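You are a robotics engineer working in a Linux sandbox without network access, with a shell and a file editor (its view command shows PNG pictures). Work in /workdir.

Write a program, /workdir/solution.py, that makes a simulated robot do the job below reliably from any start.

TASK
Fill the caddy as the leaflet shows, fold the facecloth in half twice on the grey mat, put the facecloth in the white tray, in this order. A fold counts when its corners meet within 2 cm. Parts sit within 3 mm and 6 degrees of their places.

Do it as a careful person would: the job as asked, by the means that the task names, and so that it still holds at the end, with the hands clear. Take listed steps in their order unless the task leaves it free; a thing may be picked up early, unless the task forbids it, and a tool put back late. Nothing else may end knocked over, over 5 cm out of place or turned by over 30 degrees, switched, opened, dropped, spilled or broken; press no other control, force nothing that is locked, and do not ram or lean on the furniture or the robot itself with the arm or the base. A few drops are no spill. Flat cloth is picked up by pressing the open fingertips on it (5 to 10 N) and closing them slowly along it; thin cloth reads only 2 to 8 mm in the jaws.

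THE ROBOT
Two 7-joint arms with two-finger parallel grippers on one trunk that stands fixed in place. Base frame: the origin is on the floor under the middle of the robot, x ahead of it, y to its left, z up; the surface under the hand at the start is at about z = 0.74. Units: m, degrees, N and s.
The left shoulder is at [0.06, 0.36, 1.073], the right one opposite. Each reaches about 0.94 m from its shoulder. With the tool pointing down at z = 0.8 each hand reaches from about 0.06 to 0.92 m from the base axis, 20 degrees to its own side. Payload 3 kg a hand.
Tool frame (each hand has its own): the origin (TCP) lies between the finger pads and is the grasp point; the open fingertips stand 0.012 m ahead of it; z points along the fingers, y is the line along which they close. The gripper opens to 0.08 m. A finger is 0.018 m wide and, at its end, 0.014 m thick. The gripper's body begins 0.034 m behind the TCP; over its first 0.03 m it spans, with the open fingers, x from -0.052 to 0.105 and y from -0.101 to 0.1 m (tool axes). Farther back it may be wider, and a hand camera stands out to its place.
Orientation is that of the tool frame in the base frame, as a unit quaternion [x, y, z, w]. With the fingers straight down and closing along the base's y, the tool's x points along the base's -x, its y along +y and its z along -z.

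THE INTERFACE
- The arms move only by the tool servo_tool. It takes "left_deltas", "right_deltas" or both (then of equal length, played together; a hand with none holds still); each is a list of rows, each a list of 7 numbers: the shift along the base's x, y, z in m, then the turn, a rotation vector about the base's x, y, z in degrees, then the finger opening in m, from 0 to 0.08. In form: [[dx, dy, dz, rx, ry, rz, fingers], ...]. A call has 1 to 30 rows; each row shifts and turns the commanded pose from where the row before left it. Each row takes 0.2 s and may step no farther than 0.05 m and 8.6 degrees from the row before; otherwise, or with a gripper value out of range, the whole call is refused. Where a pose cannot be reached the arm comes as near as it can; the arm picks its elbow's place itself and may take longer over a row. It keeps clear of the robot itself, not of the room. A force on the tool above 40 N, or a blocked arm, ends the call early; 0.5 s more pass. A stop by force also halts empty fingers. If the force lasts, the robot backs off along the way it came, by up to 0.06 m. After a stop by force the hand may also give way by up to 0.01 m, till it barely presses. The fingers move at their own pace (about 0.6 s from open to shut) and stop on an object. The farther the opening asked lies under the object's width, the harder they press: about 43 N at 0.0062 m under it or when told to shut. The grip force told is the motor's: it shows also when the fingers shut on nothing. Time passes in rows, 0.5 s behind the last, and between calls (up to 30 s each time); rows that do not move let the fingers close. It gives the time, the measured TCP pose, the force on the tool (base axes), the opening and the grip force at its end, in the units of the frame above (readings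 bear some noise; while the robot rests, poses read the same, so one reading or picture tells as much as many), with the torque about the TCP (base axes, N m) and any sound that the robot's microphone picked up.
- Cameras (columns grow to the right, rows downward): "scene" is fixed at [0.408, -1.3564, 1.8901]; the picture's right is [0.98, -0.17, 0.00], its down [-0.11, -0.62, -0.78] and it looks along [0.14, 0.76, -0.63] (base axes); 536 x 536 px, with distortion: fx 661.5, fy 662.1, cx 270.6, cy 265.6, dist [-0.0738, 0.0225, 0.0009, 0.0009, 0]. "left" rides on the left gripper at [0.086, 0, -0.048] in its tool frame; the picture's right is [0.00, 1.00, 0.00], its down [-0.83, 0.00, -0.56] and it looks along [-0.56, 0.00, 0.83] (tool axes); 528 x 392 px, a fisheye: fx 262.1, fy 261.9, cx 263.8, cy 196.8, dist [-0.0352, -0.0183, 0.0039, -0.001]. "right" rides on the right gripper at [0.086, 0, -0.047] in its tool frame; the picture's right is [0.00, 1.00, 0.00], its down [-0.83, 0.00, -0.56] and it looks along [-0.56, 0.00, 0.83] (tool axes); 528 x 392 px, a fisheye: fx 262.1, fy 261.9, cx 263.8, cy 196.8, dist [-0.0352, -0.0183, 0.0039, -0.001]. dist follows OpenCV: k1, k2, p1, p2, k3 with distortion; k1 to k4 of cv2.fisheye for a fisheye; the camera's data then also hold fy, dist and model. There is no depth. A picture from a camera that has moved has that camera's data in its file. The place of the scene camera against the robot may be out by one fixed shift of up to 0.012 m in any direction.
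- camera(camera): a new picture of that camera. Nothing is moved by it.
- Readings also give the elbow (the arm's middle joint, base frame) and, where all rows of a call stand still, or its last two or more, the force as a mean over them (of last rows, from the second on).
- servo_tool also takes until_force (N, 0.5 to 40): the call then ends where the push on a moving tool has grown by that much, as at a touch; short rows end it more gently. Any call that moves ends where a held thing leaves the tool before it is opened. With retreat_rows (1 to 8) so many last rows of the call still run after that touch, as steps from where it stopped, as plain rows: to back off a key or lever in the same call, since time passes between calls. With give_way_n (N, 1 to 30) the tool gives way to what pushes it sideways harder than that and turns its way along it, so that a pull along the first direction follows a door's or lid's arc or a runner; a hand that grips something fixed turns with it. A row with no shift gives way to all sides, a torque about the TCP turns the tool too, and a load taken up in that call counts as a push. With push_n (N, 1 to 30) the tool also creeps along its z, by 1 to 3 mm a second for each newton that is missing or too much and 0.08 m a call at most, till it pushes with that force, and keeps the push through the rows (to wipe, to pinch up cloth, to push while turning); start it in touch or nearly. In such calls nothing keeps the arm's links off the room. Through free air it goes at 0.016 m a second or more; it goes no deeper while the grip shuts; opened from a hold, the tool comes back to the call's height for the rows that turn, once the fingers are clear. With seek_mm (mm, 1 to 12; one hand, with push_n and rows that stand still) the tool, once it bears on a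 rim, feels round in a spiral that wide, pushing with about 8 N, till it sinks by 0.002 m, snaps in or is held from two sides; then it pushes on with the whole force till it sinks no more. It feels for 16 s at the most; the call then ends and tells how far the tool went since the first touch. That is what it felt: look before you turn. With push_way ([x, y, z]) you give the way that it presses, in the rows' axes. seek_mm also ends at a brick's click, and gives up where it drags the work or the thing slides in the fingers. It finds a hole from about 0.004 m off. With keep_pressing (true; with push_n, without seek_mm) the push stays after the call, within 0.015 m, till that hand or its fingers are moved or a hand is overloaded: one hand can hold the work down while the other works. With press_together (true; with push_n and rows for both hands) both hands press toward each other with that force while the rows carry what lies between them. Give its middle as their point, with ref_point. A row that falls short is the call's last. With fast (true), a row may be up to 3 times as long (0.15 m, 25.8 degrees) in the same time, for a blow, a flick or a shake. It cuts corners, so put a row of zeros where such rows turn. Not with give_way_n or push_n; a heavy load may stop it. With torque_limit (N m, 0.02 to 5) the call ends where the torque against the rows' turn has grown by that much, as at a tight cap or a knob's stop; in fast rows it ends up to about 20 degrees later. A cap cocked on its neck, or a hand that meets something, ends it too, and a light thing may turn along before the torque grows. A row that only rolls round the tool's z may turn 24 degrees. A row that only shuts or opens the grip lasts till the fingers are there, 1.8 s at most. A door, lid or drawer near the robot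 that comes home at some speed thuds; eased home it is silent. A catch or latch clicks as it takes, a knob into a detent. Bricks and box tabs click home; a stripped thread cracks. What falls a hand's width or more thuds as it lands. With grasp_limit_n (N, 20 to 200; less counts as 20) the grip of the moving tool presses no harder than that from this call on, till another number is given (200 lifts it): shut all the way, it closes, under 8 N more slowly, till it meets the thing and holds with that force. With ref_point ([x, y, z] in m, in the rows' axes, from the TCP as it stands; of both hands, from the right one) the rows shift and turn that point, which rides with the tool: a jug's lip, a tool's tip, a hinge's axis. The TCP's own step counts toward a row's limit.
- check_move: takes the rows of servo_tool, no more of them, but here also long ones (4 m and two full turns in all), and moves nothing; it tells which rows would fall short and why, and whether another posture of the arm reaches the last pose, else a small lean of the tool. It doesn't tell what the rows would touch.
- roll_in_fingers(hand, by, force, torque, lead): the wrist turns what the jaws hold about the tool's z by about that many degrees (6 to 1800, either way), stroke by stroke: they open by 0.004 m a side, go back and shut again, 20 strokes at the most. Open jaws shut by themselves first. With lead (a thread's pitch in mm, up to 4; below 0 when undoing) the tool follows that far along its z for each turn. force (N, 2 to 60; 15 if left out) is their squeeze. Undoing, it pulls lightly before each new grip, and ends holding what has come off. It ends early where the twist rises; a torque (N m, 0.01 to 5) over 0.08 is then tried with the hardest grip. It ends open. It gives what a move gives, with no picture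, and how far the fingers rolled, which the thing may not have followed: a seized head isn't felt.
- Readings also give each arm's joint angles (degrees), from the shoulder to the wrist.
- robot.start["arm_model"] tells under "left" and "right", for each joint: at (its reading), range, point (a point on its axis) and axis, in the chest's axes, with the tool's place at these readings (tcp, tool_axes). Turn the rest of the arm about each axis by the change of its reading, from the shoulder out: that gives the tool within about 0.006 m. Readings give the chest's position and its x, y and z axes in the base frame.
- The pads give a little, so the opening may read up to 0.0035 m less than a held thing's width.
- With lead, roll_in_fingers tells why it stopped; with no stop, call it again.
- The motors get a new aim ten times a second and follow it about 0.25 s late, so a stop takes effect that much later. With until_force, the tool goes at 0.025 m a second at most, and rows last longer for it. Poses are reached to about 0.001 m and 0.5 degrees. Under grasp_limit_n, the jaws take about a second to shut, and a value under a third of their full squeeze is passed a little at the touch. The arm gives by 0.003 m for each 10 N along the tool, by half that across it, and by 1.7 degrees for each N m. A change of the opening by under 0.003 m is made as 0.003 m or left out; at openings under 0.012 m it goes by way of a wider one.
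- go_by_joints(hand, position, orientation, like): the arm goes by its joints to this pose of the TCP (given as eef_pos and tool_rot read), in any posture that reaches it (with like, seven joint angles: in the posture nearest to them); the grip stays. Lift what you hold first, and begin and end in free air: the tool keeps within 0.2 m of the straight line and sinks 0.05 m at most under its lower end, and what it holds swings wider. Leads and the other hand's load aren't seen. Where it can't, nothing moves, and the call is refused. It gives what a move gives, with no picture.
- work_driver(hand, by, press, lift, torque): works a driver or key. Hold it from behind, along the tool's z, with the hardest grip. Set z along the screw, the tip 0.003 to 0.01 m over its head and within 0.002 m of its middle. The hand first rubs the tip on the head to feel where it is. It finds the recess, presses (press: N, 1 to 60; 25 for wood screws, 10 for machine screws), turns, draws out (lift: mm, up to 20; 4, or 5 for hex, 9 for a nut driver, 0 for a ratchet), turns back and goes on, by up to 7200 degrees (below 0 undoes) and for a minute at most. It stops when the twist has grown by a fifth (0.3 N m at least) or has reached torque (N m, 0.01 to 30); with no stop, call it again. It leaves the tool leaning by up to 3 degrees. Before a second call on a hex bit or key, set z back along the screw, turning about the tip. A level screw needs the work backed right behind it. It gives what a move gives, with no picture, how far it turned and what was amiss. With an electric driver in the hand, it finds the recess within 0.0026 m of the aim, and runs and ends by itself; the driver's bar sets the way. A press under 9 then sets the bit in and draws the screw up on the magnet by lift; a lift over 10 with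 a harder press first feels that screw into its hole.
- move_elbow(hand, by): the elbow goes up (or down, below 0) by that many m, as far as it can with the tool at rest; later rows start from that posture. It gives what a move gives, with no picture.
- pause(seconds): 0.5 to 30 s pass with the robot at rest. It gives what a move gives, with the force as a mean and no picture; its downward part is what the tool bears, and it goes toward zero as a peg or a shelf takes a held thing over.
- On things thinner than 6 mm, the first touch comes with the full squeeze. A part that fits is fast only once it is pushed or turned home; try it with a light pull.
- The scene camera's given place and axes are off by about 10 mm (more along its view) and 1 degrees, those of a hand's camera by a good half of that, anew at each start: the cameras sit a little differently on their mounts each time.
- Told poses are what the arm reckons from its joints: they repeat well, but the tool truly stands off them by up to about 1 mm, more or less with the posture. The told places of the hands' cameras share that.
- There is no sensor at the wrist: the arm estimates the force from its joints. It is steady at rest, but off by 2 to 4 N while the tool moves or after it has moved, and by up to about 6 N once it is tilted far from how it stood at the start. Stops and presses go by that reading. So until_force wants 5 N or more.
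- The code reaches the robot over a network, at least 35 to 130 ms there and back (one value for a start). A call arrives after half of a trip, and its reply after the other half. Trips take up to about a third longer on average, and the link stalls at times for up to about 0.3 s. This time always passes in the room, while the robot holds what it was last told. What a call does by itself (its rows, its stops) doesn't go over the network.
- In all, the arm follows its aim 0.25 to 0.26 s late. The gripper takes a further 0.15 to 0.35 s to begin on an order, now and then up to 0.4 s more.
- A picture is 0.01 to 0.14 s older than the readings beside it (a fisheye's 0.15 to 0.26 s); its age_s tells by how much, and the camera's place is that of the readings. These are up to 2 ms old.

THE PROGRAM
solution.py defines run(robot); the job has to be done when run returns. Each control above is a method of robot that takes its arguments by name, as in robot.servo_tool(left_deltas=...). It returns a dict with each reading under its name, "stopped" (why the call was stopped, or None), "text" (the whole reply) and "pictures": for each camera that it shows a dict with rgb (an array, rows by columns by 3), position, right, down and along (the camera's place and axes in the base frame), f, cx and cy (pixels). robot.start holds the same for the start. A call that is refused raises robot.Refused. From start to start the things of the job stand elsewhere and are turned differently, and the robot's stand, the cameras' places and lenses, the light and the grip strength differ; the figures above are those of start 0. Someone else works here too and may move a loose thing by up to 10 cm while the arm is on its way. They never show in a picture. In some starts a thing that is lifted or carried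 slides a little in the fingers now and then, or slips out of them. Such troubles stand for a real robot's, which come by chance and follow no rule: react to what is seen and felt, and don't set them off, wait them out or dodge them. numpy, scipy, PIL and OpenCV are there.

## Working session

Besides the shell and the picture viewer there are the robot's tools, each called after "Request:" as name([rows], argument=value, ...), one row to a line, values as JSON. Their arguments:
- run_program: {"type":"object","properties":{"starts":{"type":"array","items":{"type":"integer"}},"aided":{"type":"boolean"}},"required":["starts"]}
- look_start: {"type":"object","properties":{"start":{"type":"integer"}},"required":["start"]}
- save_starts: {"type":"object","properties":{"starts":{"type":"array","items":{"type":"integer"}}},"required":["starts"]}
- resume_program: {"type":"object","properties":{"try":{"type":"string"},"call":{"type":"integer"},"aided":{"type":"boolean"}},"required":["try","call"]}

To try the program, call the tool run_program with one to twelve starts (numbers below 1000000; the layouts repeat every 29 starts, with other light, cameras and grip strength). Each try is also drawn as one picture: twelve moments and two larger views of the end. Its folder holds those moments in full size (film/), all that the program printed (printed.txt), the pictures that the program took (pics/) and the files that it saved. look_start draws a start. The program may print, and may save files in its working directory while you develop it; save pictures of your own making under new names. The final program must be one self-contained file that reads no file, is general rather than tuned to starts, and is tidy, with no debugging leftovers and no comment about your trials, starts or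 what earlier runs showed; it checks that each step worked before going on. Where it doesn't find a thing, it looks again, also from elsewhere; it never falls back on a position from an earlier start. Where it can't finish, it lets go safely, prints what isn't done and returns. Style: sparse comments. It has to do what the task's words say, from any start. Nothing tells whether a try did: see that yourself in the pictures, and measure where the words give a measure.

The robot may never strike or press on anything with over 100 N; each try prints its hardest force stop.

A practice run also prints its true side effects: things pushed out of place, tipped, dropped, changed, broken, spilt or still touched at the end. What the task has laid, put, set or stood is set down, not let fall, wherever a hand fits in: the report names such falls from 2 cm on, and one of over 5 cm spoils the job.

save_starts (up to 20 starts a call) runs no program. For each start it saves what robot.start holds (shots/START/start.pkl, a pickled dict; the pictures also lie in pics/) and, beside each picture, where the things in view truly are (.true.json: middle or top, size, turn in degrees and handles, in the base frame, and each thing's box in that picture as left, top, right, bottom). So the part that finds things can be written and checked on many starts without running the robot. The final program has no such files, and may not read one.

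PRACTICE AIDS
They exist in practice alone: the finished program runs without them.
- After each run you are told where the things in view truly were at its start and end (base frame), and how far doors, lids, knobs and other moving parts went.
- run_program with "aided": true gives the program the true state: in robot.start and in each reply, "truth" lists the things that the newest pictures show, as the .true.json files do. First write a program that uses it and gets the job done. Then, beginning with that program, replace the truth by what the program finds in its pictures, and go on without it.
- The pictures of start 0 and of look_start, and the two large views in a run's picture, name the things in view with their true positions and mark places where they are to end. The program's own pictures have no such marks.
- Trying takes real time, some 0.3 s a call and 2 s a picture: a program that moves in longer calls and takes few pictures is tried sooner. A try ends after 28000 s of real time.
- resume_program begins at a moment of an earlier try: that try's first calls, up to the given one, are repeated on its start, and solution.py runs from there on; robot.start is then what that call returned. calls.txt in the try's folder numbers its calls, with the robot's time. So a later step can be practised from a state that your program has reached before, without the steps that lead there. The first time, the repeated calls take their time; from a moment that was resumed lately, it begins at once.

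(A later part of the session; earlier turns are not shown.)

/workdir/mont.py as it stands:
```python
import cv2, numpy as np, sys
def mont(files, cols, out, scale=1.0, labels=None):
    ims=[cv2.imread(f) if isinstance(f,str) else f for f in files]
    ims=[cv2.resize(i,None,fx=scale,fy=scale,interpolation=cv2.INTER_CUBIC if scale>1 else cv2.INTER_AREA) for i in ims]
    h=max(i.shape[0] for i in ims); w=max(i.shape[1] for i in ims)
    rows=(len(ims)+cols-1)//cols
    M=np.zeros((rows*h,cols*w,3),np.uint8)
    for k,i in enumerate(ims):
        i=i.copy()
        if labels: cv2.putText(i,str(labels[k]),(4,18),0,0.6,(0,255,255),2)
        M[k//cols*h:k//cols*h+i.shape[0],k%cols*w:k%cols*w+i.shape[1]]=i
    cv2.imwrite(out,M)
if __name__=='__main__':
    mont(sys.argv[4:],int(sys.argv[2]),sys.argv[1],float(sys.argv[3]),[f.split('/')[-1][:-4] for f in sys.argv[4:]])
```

View /workdir/v/a.png

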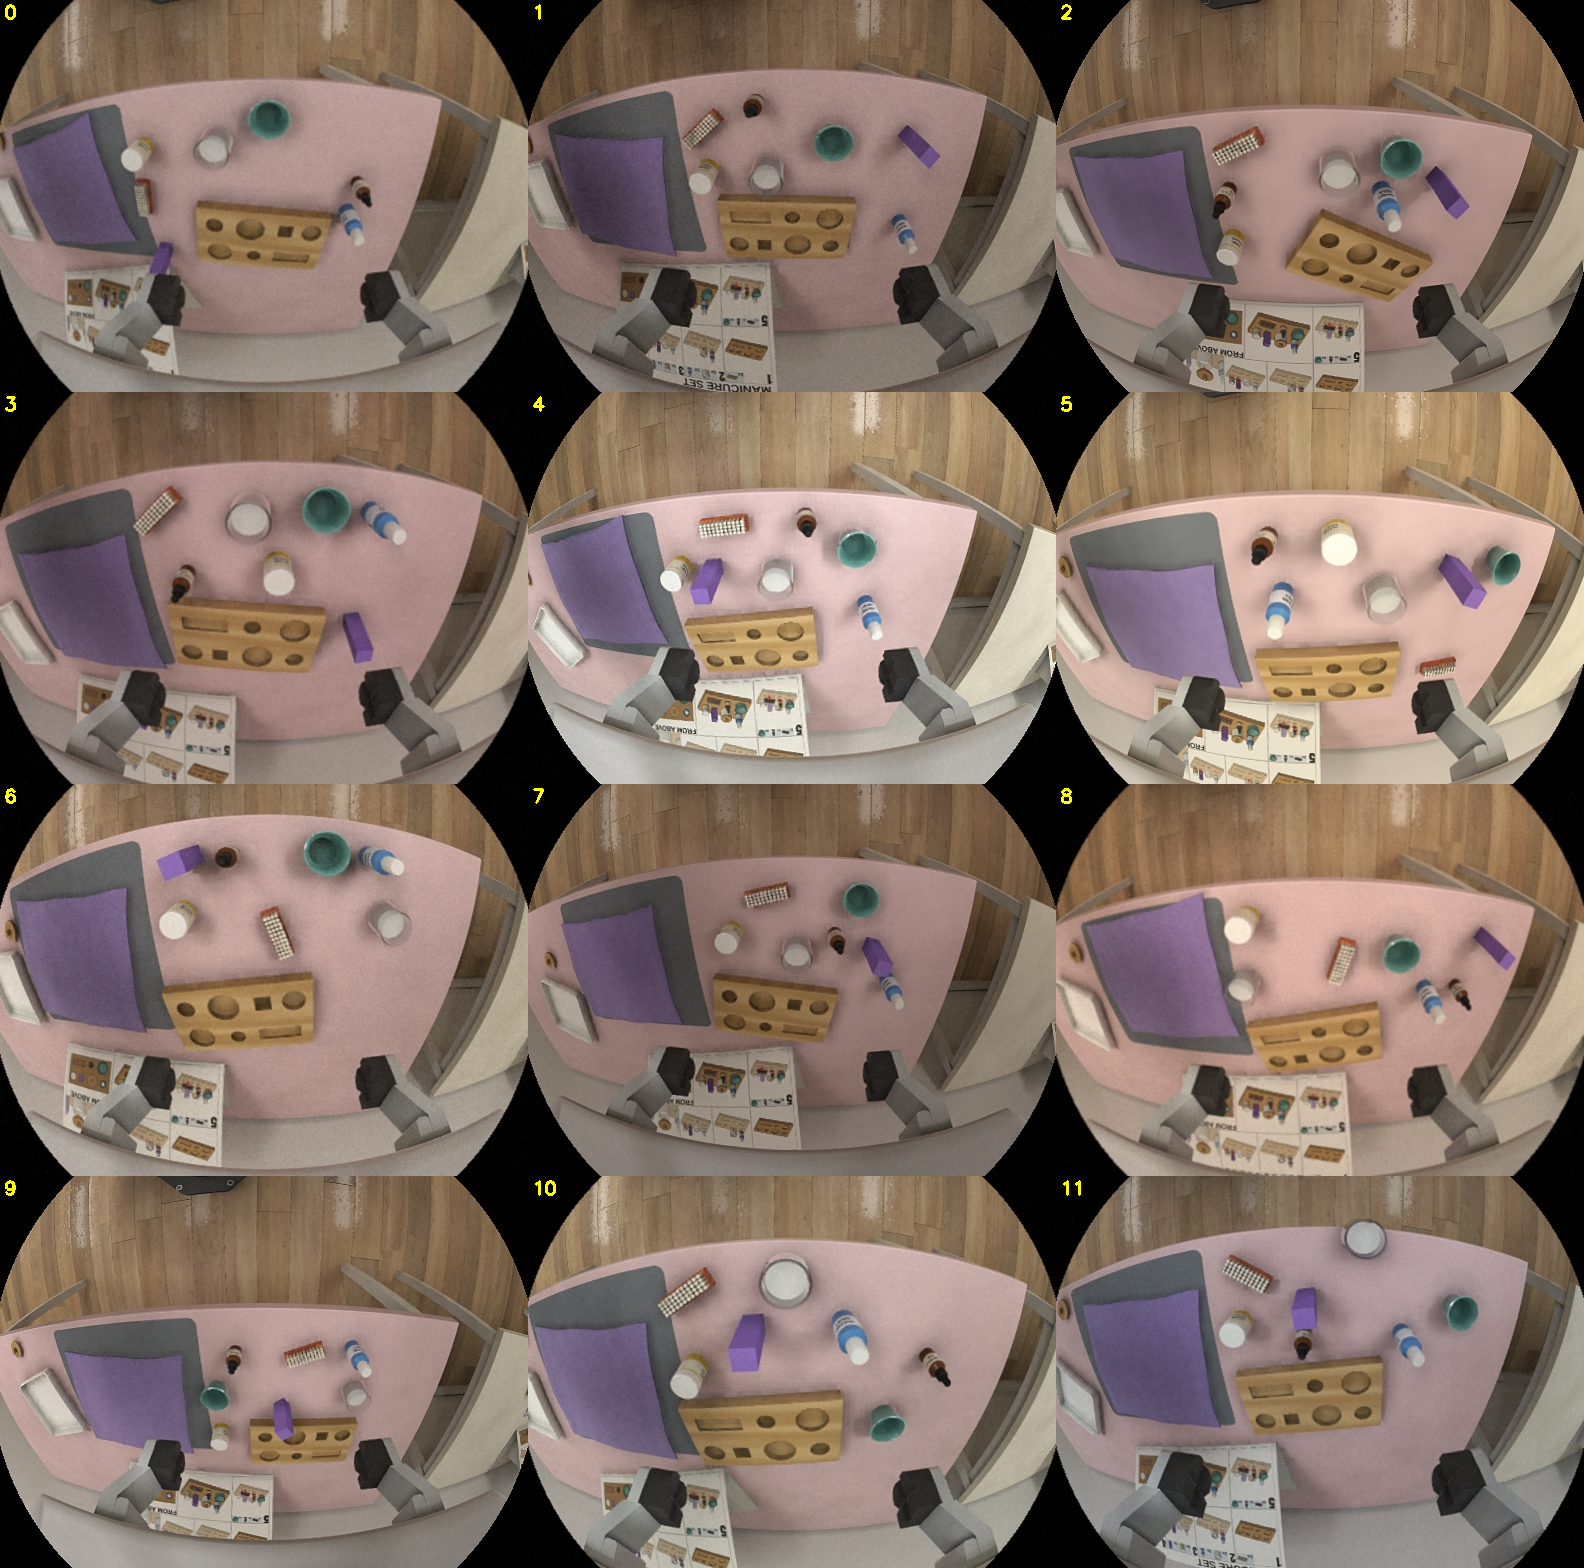

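```bash
cd /workdir; cat > solution.py <<'E'
import numpy as np, cv2, pickle
from scipy.spatial.transform import Rotation as Rot
DOWN=Rot.from_quat([0,1,0,0])
def ori(yaw=0,pitch=0):
    return Rot.from_euler('z',yaw,degrees=True)*Rot.from_euler('y',-pitch,degrees=True)*DOWN
class R:
    def __init__(s,robot):
        s.r=robot; s.st=robot.start
    def go(s,h,p,q,op=0.08,**k):
        p0=np.array(s.st[h+'_eef_pos']); q0=Rot.from_quat(s.st[h+'_tool_rot'])
        d=np.array(p)-p0; rv=(q*q0.inv()).as_rotvec(degrees=True)
        n=int(max(1,np.ceil(np.linalg.norm(d)/0.04),np.ceil(np.linalg.norm(rv)/8)))
        s.st=s.r.servo_tool(**{h+'_deltas':[[*(d/n),*(rv/n),op]]*n},**k)
        print(s.st['text']); print(s.st.keys(), s.st['pictures'].keys())
def run(robot):
    print(robot.start.get('truth'))
    r=R(robot)
    r.go('right',[0.78,-0.08,1.0],ori(0,25)); a=robot.camera(camera='right'); print(a['text'],a.keys())
    r.go('right',[0.84,-0.08,0.98],ori(0,25)); robot.camera(camera='right')
    r.go('right',[0.86,-0.15,0.95],ori(0,25)); robot.camera(camera='right')
    r.go('right',[0.6,-0.3,1.0],ori(0,0))
    r.go('left',[0.78,0.06,1.0],ori(0,25)); robot.camera(camera='left')
    r.go('left',[0.85,0.06,0.95],ori(0,25)); robot.camera(camera='left')
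    r.go('left',[0.75,0.34,0.95],ori(0,0)); robot.camera(camera='left')
    r.go('left',[0.79,0.34,0.87],ori(0,0)); robot.camera(camera='left')
    r.go('left',[0.62,0.30,0.87],ori(0,0)); robot.camera(camera='left')
    r.go('left',[0.65,0.15,0.87],ori(0,0)); robot.camera(camera='left')
    r.go('left',[0.70,0.48,0.89],ori(0,0)); robot.camera(camera='left')
E
```

```text
(no output)
```

Request:
run_program(starts=[0], aided=true)

```text
start 0: the program ran to its end; ended at 21 s after 21 calls; force stops 0; side effects: none; picture: runs/003_start0/film.png
truly, at the start (base frame, m): manicure caddy middle [0.792, 0.342, 0.752], turned 83.0 degrees; hand mist bottle middle [0.736, 0.498, 0.783], turned 88.0 degrees; cotton pad jar middle [0.603, 0.276, 0.765], turned -163.0 degrees; buffer block middle [0.83, 0.144, 0.782], turned -1.0 degrees; hand balm tub middle [0.605, 0.152, 0.766], turned -49.0 degrees; finger bowl middle [0.561, 0.355, 0.757], turned -81.0 degrees; cuticle oil dropper middle [0.676, 0.507, 0.775], turned 61.0 degrees; scrubbing brush middle [0.7, 0.133, 0.752], turned 173.0 degrees; wooden jar lid middle [0.529, -0.31, 0.753], turned 125.0 degrees; facecloth middle [0.693, -0.086, 0.743], its own corners [[0.53, 0.054, 0.743], [0.563, -0.246, 0.743], [0.845, -0.221, 0.743], [0.813, 0.078, 0.744]], 100% lying open; grey mat top [0.695, -0.06, 0.74], turned -90.0 degrees; tray top [0.736, -0.393, 0.744], turned -90.0 degrees; white tray middle [0.736, -0.393, 0.755], turned -90.0 degrees
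truly, at the end (base frame, m): manicure caddy middle [0.792, 0.342, 0.752], turned 83.0 degrees; hand mist bottle middle [0.736, 0.498, 0.783], turned 88.0 degrees; cotton pad jar middle [0.603, 0.276, 0.765], turned -163.0 degrees; buffer block middle [0.83, 0.144, 0.782], turned -1.0 degrees; hand balm tub middle [0.605, 0.152, 0.766], turned -49.0 degrees; finger bowl middle [0.561, 0.355, 0.757], turned -81.0 degrees; cuticle oil dropper middle [0.676, 0.507, 0.775], turned 61.0 degrees; scrubbing brush middle [0.7, 0.133, 0.752], turned 173.0 degrees; wooden jar lid middle [0.529, -0.31, 0.753], turned 125.0 degrees; facecloth middle [0.693, -0.086, 0.743], its own corners [[0.53, 0.054, 0.743], [0.563, -0.246, 0.743], [0.845, -0.221, 0.743], [0.813, 0.078, 0.744]], 100% lying open; grey mat top [0.695, -0.06, 0.74], turned -90.0 degrees; tray top [0.736, -0.393, 0.744], turned -90.0 degrees; white tray middle [0.736, -0.393, 0.755], turned -90.0 degrees
es', 'truth', 'pictures']) dict_keys([])
time: 17.6
left_eef_pos: [0.6509, 0.1501, 0.8694]
left_tool_rot: [0.001, 1.0, 0.003, -0.003]
left_contact_force: [0.1, -0.1, -0.5]
left_ft_torque: [-0.09, 0.01, 0.0]
left_opening: 0.0799
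left_grip_force: 0.0
left_joint angles: [7.5, 29.5, 12.8, 109.6, -9.5, 42.3, 25.7]
left_elbow: [0.2811, 0.3131, 1.3092]
right_eef_pos: [0.5997, -0.3003, 1.0]
right_tool_rot: [0.0, 1.0, -0.004, 0.0]
right_contact_force: [0.3, 0.5, -0.9]
right_ft_torque: [0.03, 0.0, 0.01]
right_opening: 0.0799
right_grip_force: 0.0
right_joint angles: [-0.3, 4.0, 6.8, 124.7, -1.2, 51.4, 7.2]
right_elbow: [0.1639, -0.351, 1.3829]
left joints allow a turn about the tool's z of: [260.0, -130.0]
chest position: [-0.0002, 0.0001, 1.0731]
chest axes: [[1.0, 0.0, 0.0001], [0.0, 1.0, -0.0002], [-0.0001, 0.0002, 1.0]]
dict_keys(['stopped', 'text', 'time', 'left_eef_pos', 'left_tool_rot', 'left_contact_force', 'left_ft_torque', 'left_opening', 'left_grip_force', 'left_joint angles', 'left_elbow', 'right_eef_pos', 'right_tool_rot', 'right_contact_force', 'right_ft_torque', 'right_opening', 'right_grip_force', 'right_joint angles', 'right_elbow', "left joints allow a turn about the tool's z of", 'chest position', 'chest axes', 'truth', 'pictures']) dict_keys([])
time: 21.0
left_eef_pos: [0.7004, 0.4798, 0.8904]
left_tool_rot: [0.003, 1.0, -0.003, 0.0]
left_contact_force: [0.6, 0.7, -1.0]
left_ft_torque: [-0.05, 0.1, -0.06]
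left_opening: 0.0799
left_grip_force: 0.1
left_joint angles: [-16.7, 30.4, 6.6, 103.8, -4.1, 46.2, -8.4]
left_elbow: [0.283, 0.417, 1.3039]
right_eef_pos: [0.5997, -0.3003, 0.9999]
right_tool_rot: [0.0, 1.0, -0.003, 0.0]
right_contact_force: [-1.2, 0.2, 1.1]
right_ft_torque: [0.04, -0.18, 0.07]
right_opening: 0.0799
right_grip_force: 0.0
right_joint angles: [-0.3, 4.0, 6.8, 124.7, -1.2, 51.4, 7.2]
right_elbow: [0.1639, -0.351, 1.3829]
left joints allow a turn about the tool's z of: [230.0, -160.0]
chest position: [-0.0001, -0.0001, 1.0731]
chest axes: [[1.0, 0.0, 0.0], [0.0, 1.0, 0.0], [0.0, 0.0, 1.0]]
dict_keys(['stopped', 'text', 'time', 'left_eef_pos', 'left_tool_rot', 'left_contact_force', 'left_ft_torque', 'left_opening', 'left_grip_force', 'left_joint angles', 'left_elbow', 'right_eef_pos', 'right_tool_rot', 'right_contact_force', 'right_ft_torque', 'right_opening', 'right_grip_force', 'right_joint angles', 'right_elbow', "left joints allow a turn about the tool's z of", 'chest position', 'chest axes', 'truth', 'pictures']) dict_keys([])
```

```bash
cd /workdir; ls runs/003_start0 runs/003_start0/pics; cat runs/003_start0/calls.txt | head -30; head -c 6000 runs/003_start0/printed.txt | tail -c 3000; python3 -c "
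from mont import *
import glob
f=sorted(glob.glob('runs/003_start0/pics/*.png'))
f=[x for x in f if '000' not in x.split('/')[-1]]
ims=[cv2.rotate(cv2.imread(x),cv2.ROTATE_180) for x in f]
mont(ims[:5],2,'v/a.png',1.8)
mont(ims[5:],2,'v/b.png',1.8)"
```

```text
runs/003_start0:
calls.txt
film
film.png
pics
printed.txt
solution.py

runs/003_start0/pics:
000_left.json
000_left.png
000_right.json
000_right.png
000_scene.json
000_scene.png
002_right.json
002_right.png
004_right.json
004_right.png
006_right.json
006_right.png
010_left.json
010_left.png
012_left.json
012_left.png
015_left.json
015_left.png
017_left.json
017_left.png
019_left.json
019_left.png
021_left.json
021_left.png
024_left.json
024_left.png
1 1.8 s servo_tool
2 1.9 s camera
3 3.0 s servo_tool
4 3.0 s camera
5 4.1 s servo_tool
6 4.2 s camera
7 6.4 s servo_tool
8 9.0 s servo_tool
9 9.1 s camera
10 10.4 s servo_tool
11 10.6 s camera
12 12.8 s servo_tool
13 12.9 s camera
14 14.2 s servo_tool
15 14.3 s camera
16 16.1 s servo_tool
17 16.2 s camera
18 17.6 s servo_tool
19 17.7 s camera
20 21.0 s servo_tool
21 21.1 s camera
_force', 'right_joint angles', 'right_elbow', "right joints allow a turn about the tool's z of", 'chest position', 'chest axes', 'truth', 'pictures']) dict_keys([])
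taken dict_keys(['stopped', 'text', 'taken', 'truth', 'pictures'])
time: 3.0
left_eef_pos: [0.5464, 0.3506, 1.0531]
left_tool_rot: [0.0, 1.0, 0.0, 0.0]
left_contact_force: [-1.0, 0.6, -0.2]
left_ft_torque: [-0.06, -0.16, -0.04]
left_opening: 0.0799
left_grip_force: 0.1
left_joint angles: [0.5, -9.2, 0.6, 131.9, 0.1, 57.3, 1.0]
left_elbow: [0.091, 0.359, 1.3981]
right_eef_pos: [0.8399, -0.0801, 0.9793]
right_tool_rot: [0.0, 0.976, 0.002, 0.217]
right_contact_force: [-1.0, -0.2, 0.6]
right_ft_torque: [-0.04, -0.24, -0.13]
right_opening: 0.0799
right_grip_force: 0.0
right_joint angles: [18.8, 46.4, 2.8, 70.0, -15.9, 40.8, 30.4]
right_elbow: [0.3292, -0.2639, 1.231]
right joints allow a turn about the tool's z of: [110.0, -250.0]
chest position: [-0.0003, -0.0001, 1.0731]
chest axes: [[1.0, 0.0, 0.0002], [0.0, 1.0, 0.0], [-0.0002, 0.0, 1.0]]
dict_keys(['stopped', 'text', 'time', 'left_eef_pos', 'left_tool_rot', 'left_contact_force', 'left_ft_torque', 'left_opening', 'left_grip_force', 'left_joint angles', 'left_elbow', 'right_eef_pos', 'right_tool_rot', 'right_contact_force', 'right_ft_torque', 'right_opening', 'right_grip_force', 'right_joint angles', 'right_elbow', "right joints allow a turn about the tool's z of", 'chest position', 'chest axes', 'truth', 'pictures']) dict_keys([])
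time: 4.1
left_eef_pos: [0.5465, 0.3507, 1.053]
left_tool_rot: [0.0, 1.0, 0.0, 0.0]
left_contact_force: [-0.5, 0.3, -0.2]
left_ft_torque: [-0.06, -0.1, -0.12]
left_opening: 0.0799
left_grip_force: 0.0
left_joint angles: [0.5, -9.2, 0.6, 131.9, 0.1, 57.3, 1.0]
left_elbow: [0.091, 0.359, 1.3981]
right_eef_pos: [0.8606, -0.1496, 0.9503]
right_tool_rot: [-0.001, 0.976, 0.003, 0.218]
right_contact_force: [-0.4, -0.5, 0.3]
right_ft_torque: [0.1, -0.02, 0.05]
right_opening: 0.0799
right_grip_force: 0.1
right_joint angles: [12.9, 47.8, 3.4, 72.2, -14.4, 36.2, 24.5]
right_elbow: [0.3411, -0.2899, 1.2238]
right joints allow a turn about the tool's z of: [120.0, -250.0]
chest position: [-0.0002, 0.0001, 1.0731]
chest axes: [[1.0, 0.0, 0.0], [0.0, 1.0, -0.0002], [0.0, 0.0002, 1.0]]
dict_keys(['stopped', 'text', 'time', 'left_eef_pos', 'left_tool_rot', 'left_contact_force', 'left_ft_torque', 'left_opening', 'left_grip_force', 'left_joint angles', 'left_elbow', 'right_eef_pos', 'right_tool_rot', 'right_contact_force', 'right_ft_torque', 'right_opening', 'right_grip_force', 'right_joint angles', 'right_elbow', "right joints allow a turn about the tool's z of", 'chest position', 'chest axes', 'truth', 'pictures']) dict_keys([])
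time: 6.4
left_eef_pos: [0.5468, 0.3507, 1.053]
left_tool_rot: [0.0, 1.0, 0.0, -0.001]
left_contact_force: [0.2, -0.3, -0.2]
left_ft_torque: [-0.02, -0.06, -0.12]
left_opening: 0.0799
left_grip_force: 0.1
left_joint angles: [0.5, -9.2, 0.6, 131.9, 0.1, 57.4, 1.0]
left_elbow: [0.091, 0.359, 1.3981]
rig
```

View /workdir/v/a.png

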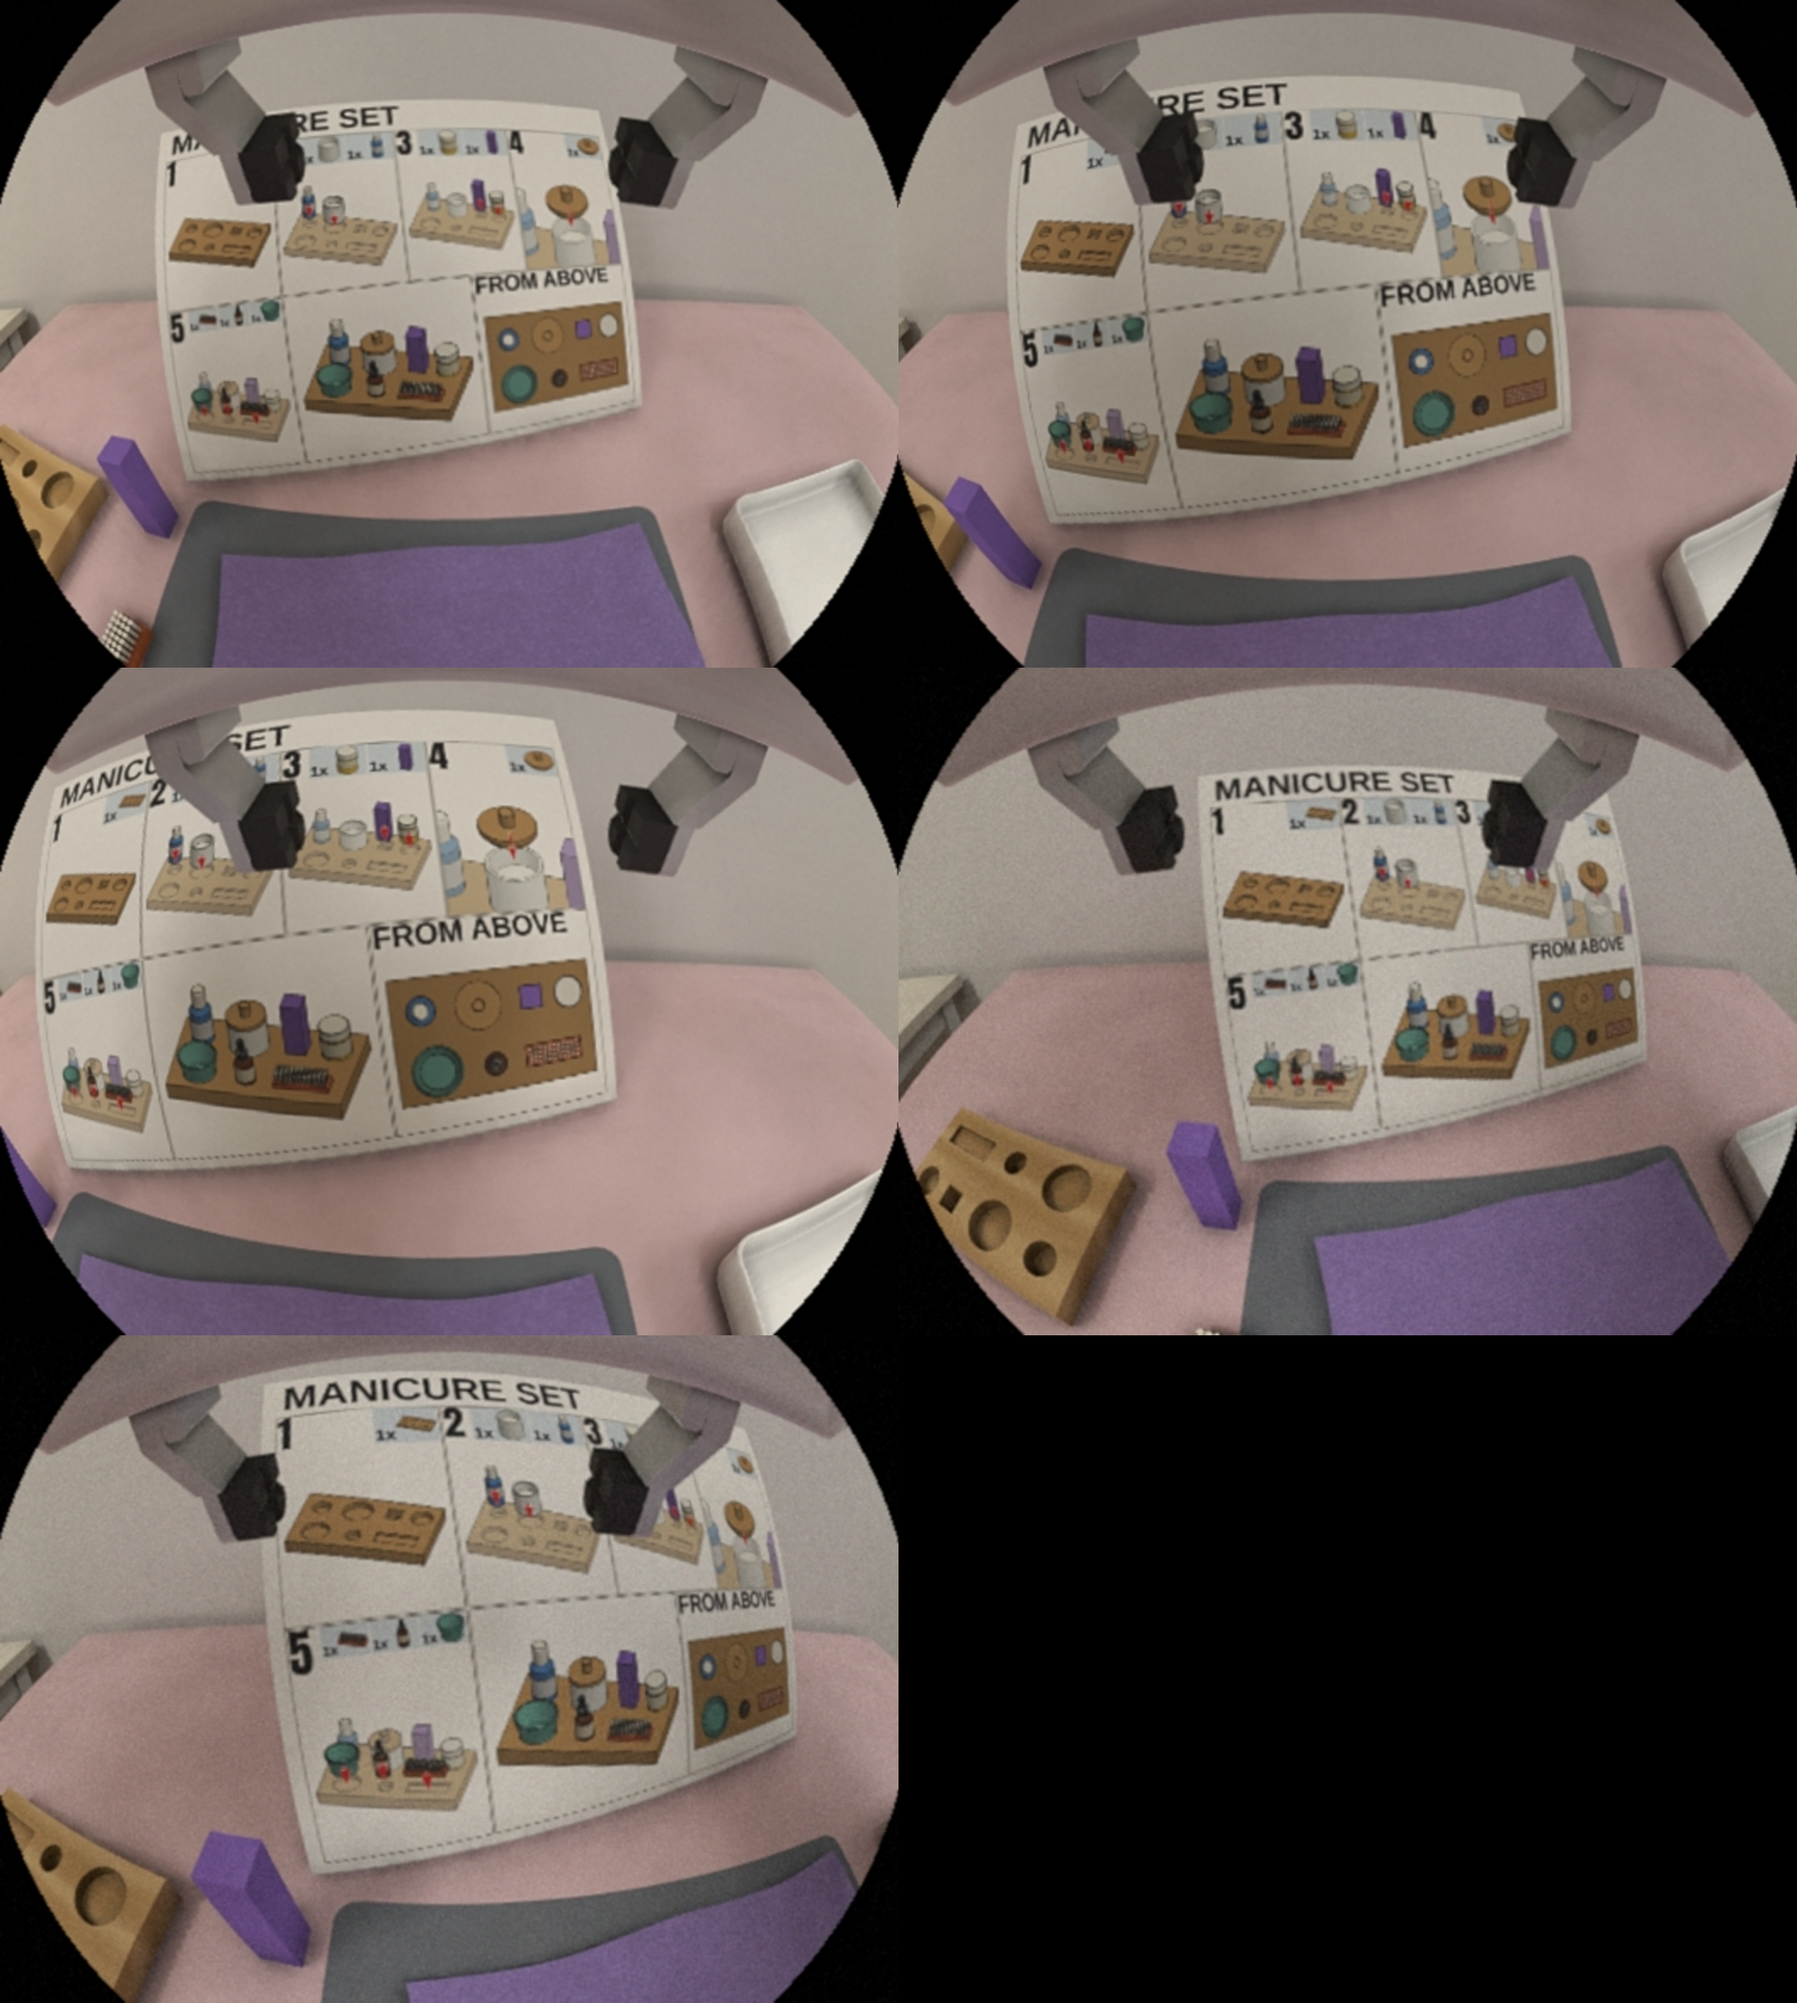

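View /workdir/v/b.png

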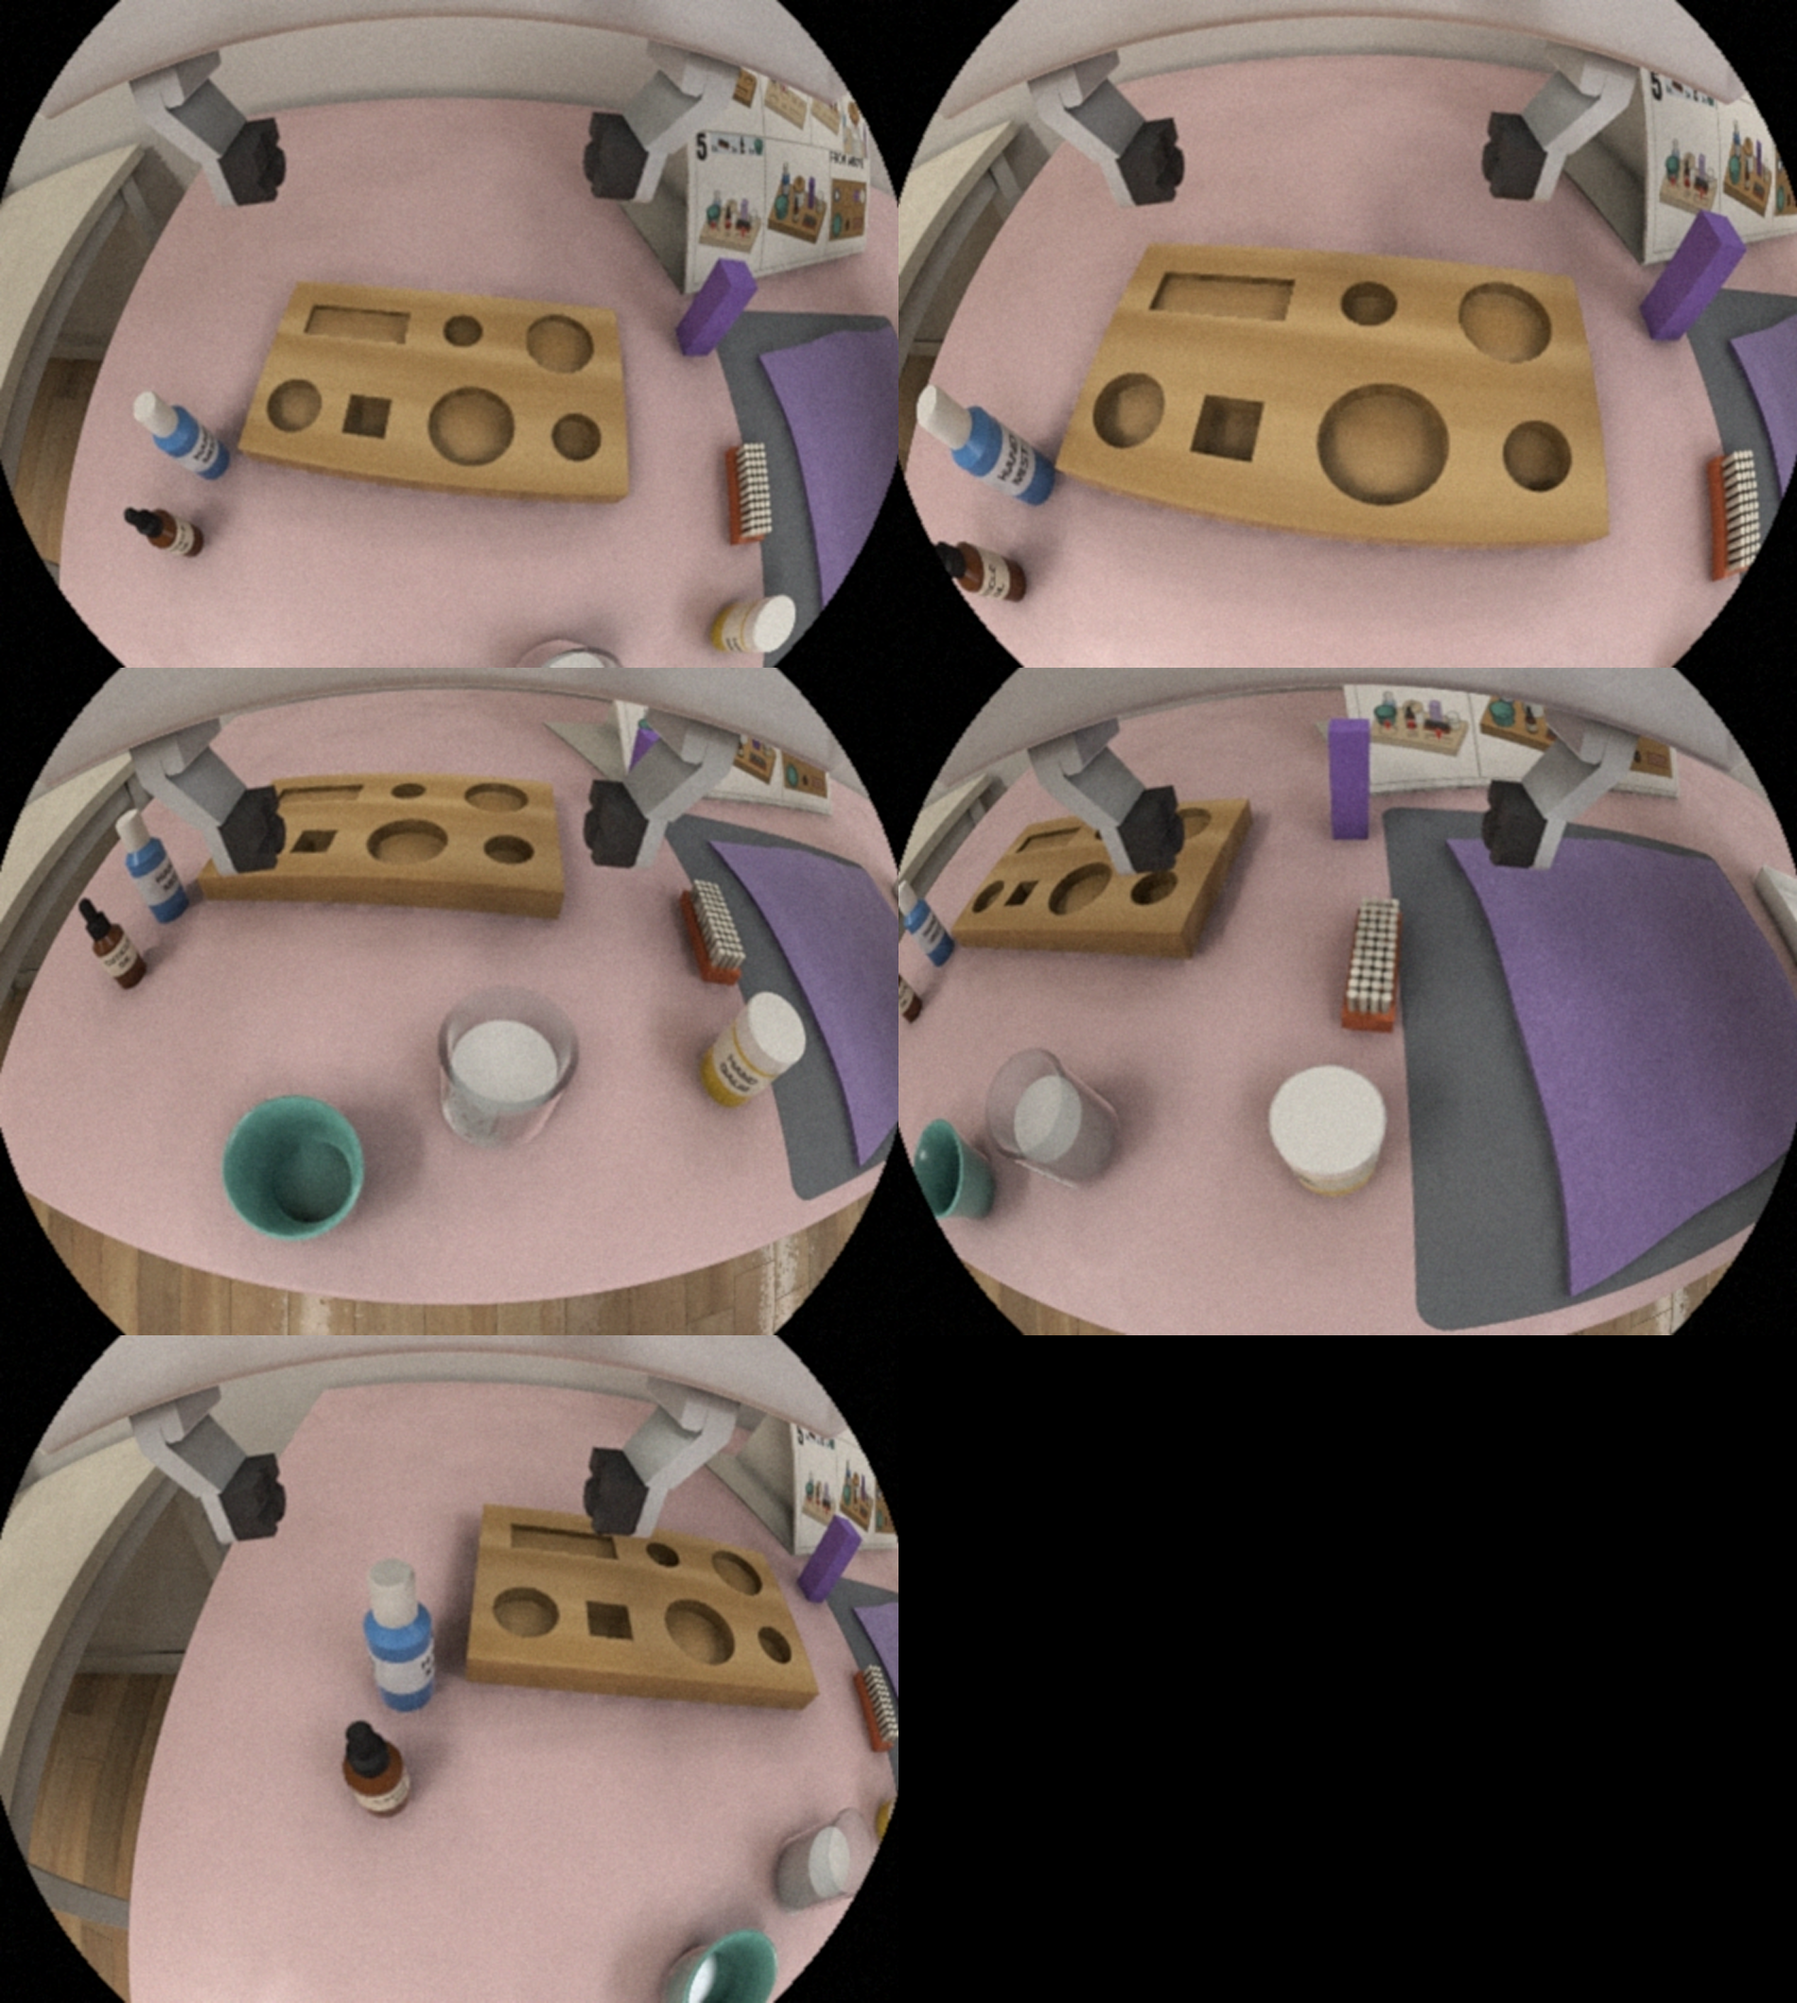

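```bash
cd /workdir; cat > xbase.py <<'E'
import numpy as np, cv2, pickle
from scipy.spatial.transform import Rotation as Rot
DOWN=Rot.from_quat([0,1,0,0])
def ori(yaw=0,pitch=0,roll=0):
    return Rot.from_euler('z',yaw,degrees=True)*Rot.from_euler('y',-pitch,degrees=True)*Rot.from_euler('x',roll,degrees=True)*DOWN
class R:
    def __init__(s,robot):
        s.r=robot; s.st=robot.start; s.log=[]; s.T={}; s.upd(s.st)
        s.cmd={h:(np.array(s.st[h+'_eef_pos']),Rot.from_quat(s.st[h+'_tool_rot'])) for h in ('left','right')}
        s.op={h:0.08 for h in ('left','right')}
    def upd(s,a):
        for t in a.get('truth') or []:
            if isinstance(t,dict): s.T[t['name']]=t
    def sync(s,h):
        s.cmd[h]=(np.array(s.st[h+'_eef_pos']),Rot.from_quat(s.st[h+'_tool_rot']))
    def go(s,h,p,q=None,op=None,step=0.04,rest=1,**k):
        p0,q0=s.cmd[h]
        if q is None: q=q0
        if op is None: op=s.op[h]
        s.op[h]=op
        d=np.array(p)-p0; rv=(q*q0.inv()).as_rotvec(degrees=True)
        n=int(max(1,np.ceil(np.linalg.norm(d)/step),np.ceil(np.linalg.norm(rv)/8)))
        s.st=s.r.servo_tool(**{h+'_deltas':[[*(d/n),*(rv/n),op]]*n+[[0]*6+[op]]*rest},**k)
        s.cmd[h]=(np.array(p,float),q)
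        e=np.array(s.st[h+'_eef_pos'])-p; er=(Rot.from_quat(s.st[h+'_tool_rot'])*q.inv()).as_rotvec(degrees=True)
        print(h,np.round(p,4),'err',np.round(e*1000,1),np.round(er,2),'F',s.st[h+'_contact_force'],'op',s.st[h+'_opening'],s.st['stopped'])
        if s.st['stopped']: s.sync(h); print(s.st['text'][:300])
    def pic(s,c,tag=''):
        a=s.r.camera(camera=c); s.upd(a)
        s.log.append(dict(tag=tag,cam=c,pic=a['pictures'][c],st={k:v for k,v in s.st.items() if k not in('pictures','truth')},truth=a.get('truth')))
        return a['pictures'][c]
    def save(s): pickle.dump(s.log,open('log.pkl','wb'))
    def aim(s,h,target,yaw,pitch,dist,off=0,roll=0):
        q=ori(yaw,pitch,roll); a=np.radians(34+off)
        d=q.apply([-np.sin(a),0,np.cos(a)])
        s.go(h,np.array(target)-d*dist-q.apply([0.086,0,-0.048]),q,rest=2)
E
cat xbase.py > solution.py; cat >> solution.py <<'E'
def run(robot):
    r=R(robot)
    print(type(robot.start['truth']), str(robot.start['truth'])[:300])
    c=np.array(r.T['manicure caddy']['centre'])+[0,0,0.012]
    for yaw,pitch,dist,off in [(0,0,.25,-10),(0,-15,.2,-5),(50,0,.22,-10),(90,0,.22,-10),(130,0,.2,0),(90,-20,.2,0),(0,0,.19,0),(-50,0,.22,-10),(-90,0,.22,-10),(-90,-20,.2,0),(0,10,.3,-10)]:
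        r.aim('left',c,yaw,pitch,dist,off); r.pic('left','caddy')
    for n in ['hand mist bottle','cuticle oil dropper','finger bowl','cotton pad jar','hand balm tub','scrubbing brush','buffer block']:
        c=np.array(r.T[n]['centre'])
        for yaw in (0,-60,60):
            r.go('left',[c[0],c[1],0.85],ori(yaw),rest=2); r.pic('left',n)
    r.go('left',[0.6,0.3,0.95],ori(0))
    c=np.array(r.T['wooden jar lid']['centre'])
    for yaw,z in ((0,0.85),(60,0.8),(-60,0.8),(0,0.78)):
        r.go('right',[c[0],c[1],z],ori(yaw),rest=2); r.pic('right','lid')
    r.go('right',[0.6,-0.3,0.95],ori(0))
    r.go('right',[0.6,-0.12,1.07],ori(90,56))
    for yaw in (0,45,90,135,180,90,0,-45,-90):
        r.go('left',[0.6,0.12,0.92],ori(yaw),rest=2); r.pic('right','hand')
    r.save()
E
```

```text
(no output)
```

Request:
run_program(starts=[0], aided=true)

```text
start 0: the program ran to its end; ended at 135 s after 93 calls; force stops 0; side effects: none; picture: runs/004_start0/film.png
truly, at the start (base frame, m): manicure caddy middle [0.792, 0.342, 0.752], turned 83.0 degrees; hand mist bottle middle [0.736, 0.498, 0.783], turned 88.0 degrees; cotton pad jar middle [0.603, 0.276, 0.765], turned -163.0 degrees; buffer block middle [0.83, 0.144, 0.782], turned -1.0 degrees; hand balm tub middle [0.605, 0.152, 0.766], turned -49.0 degrees; finger bowl middle [0.561, 0.355, 0.757], turned -81.0 degrees; cuticle oil dropper middle [0.676, 0.507, 0.775], turned 61.0 degrees; scrubbing brush middle [0.7, 0.133, 0.752], turned 173.0 degrees; wooden jar lid middle [0.529, -0.31, 0.753], turned 125.0 degrees; facecloth middle [0.693, -0.086, 0.743], its own corners [[0.53, 0.054, 0.743], [0.563, -0.246, 0.743], [0.845, -0.221, 0.743], [0.813, 0.078, 0.744]], 100%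 lying open; grey mat top [0.695, -0.06, 0.74], turned -90.0 degrees; tray top [0.736, -0.393, 0.744], turned -90.0 degrees; white tray middle [0.736, -0.393, 0.755], turned -90.0 degrees
truly, at the end (base frame, m): manicure caddy middle [0.792, 0.342, 0.752], turned 83.0 degrees; hand mist bottle middle [0.736, 0.498, 0.783], turned 88.0 degrees; cotton pad jar middle [0.547, 0.231, 0.765], turned -165.0 degrees; buffer block middle [0.83, 0.144, 0.782], turned -1.0 degrees; hand balm tub middle [0.605, 0.152, 0.766], turned -49.0 degrees; finger bowl middle [0.561, 0.355, 0.757], turned -81.0 degrees; cuticle oil dropper middle [0.676, 0.507, 0.775], turned 61.0 degrees; scrubbing brush middle [0.7, 0.133, 0.752], turned 173.0 degrees; wooden jar lid middle [0.529, -0.31, 0.753], turned 125.0 degrees; facecloth middle [0.693, -0.086, 0.743], its own corners [[0.53, 0.054, 0.743], [0.563, -0.246, 0.743], [0.845, -0.221, 0.743], [0.813, 0.078, 0.744]], 100% lying open; grey mat top [0.695, -0.06, 0.74], turned -90.0 degrees; tray top [0.736, -0.393, 0.744], turned -90.0 degrees; white tray middle [0.736, -0.393, 0.755], turned -90.0 degrees
.605 0.152 0.85 ] err [-2.8  0.   3.2] [ 0.11 -0.46  0.23] F [-0.7, 0.4, 1.5] op 0.0799 None
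left [0.605 0.152 0.85 ] err [-2.7  0.1  3.2] [-0.53 -0.23 -0.  ] F [-0.3, -0.5, 0.6] op 0.0799 None
left [0.605 0.152 0.85 ] err [-3.   0.   3.3] [ 0.54 -0.48 -0.25] F [0.2, -0.2, -0.9] op 0.0799 None
left [0.7   0.133 0.85 ] err [-2.6 -0.3  3. ] [ 0.34 -0.46 -0.11] F [0.4, -0.2, -0.2] op 0.0799 None
left [0.7   0.133 0.85 ] err [-2.6  0.1  3.1] [-0.63 -0.17 -0.  ] F [0.7, 0.6, 0.0] op 0.0799 None
left [0.7   0.133 0.85 ] err [-2.3  0.2  3.1] [ 0.48 -0.38 -0.16] F [-0.7, -0.2, 0.3] op 0.0799 None
left [0.83  0.144 0.85 ] err [-3.1  0.4  3.1] [ 0.11 -0.46  0.11] F [-0.6, 0.7, -0.1] op 0.0799 None
left [0.83  0.144 0.85 ] err [-3.2  0.4  3.2] [-0.63 -0.17  0.1 ] F [0.4, 0.6, 0.0] op 0.0799 None
left [0.83  0.144 0.85 ] err [-3.5  0.3  3.3] [ 0.64 -0.42 -0.16] F [-0.5, 0.1, 0.5] op 0.0799 None
left [0.6  0.3  0.95] err [-3.2 -0.4  2.9] [-0.11 -0.57 -0.11] F [-1.0, -0.4, -0.5] op 0.0799 None
right [ 0.529 -0.31   0.85 ] err [-0.1 -0.2  0. ] [0.   0.   0.11] F [-0.2, -0.1, 0.6] op 0.0799 None
right [ 0.529 -0.31   0.8  ] err [0.1 0.2 0.2] [-0.1  -0.06 -0.1 ] F [-2.1, 0.2, 0.3] op 0.0799 None
right [ 0.529 -0.31   0.8  ] err [-0.2 -0.1  0.3] [ 0.14 -0.21 -0.16] F [-3.7, 1.1, -0.9] op 0.0799 None
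right [ 0.529 -0.31   0.78 ] err [ 0.  -0.2  0.6] [-0.11 -0.11 -0.11] F [-2.2, 0.5, 1.9] op 0.0799 None
right [ 0.6  -0.3   0.95] err [-0.2 -0.2  0.3] [-0.11  0.   -0.11] F [-0.1, 1.4, 1.0] op 0.0799 None
right [ 0.6  -0.12  1.07] err [ 0.2 -0.5 -0.2] [ 0.1  -0.15  0.11] F [-1.3, -0.7, -0.5] op 0.0799 None
left [0.6  0.12 0.92] err [-3.1 -0.2  2.8] [-0.11 -0.57 -0.11] F [-0.4, 0.1, -0.2] op 0.0799 None
left [0.6  0.12 0.92] err [-3.1 -0.1  2.8] [ 0.26 -0.64 -0.08] F [0.3, 0.8, 0.0] op 0.0799 None
left [0.6  0.12 0.92] err [-2.4  0.2  3.5] [ 0.49  0.16 -0.16] F [1.0, 0.8, -0.1] op 0.0799 None
left [0.6  0.12 0.92] err [-2.9 -0.1  3.1] [ 0.47  0.55 -0.03] F [0.2, 0.0, 0.6] op 0.0799 None
left [0.6  0.12 0.92] err [-3.2  1.2  3. ] [  0.     0.7  -41.84] F [-0.7, 0.3, 0.4] op 0.0799 None
left [0.6  0.12 0.92] err [-3.1  1.4  3.1] [  0.33  -0.   -41.48] F [-0.3, 0.6, -0.1] op 0.0799 None
left [0.6  0.12 0.92] err [-2.9  1.7  3.1] [  0.    -0.47 -41.84] F [-0.7, 0.7, 0.1] op 0.0799 None
left [0.6  0.12 0.92] err [-2.8  1.8  3.4] [ -0.4   -0.34 -41.92] F [1.0, -0.3, -1.2] op 0.0799 None
left [0.6  0.12 0.92] err [-3.1  1.3  3.3] [ -0.33   0.17 -41.59] F [-1.2, 0.7, 0.2] op 0.0799 None
```

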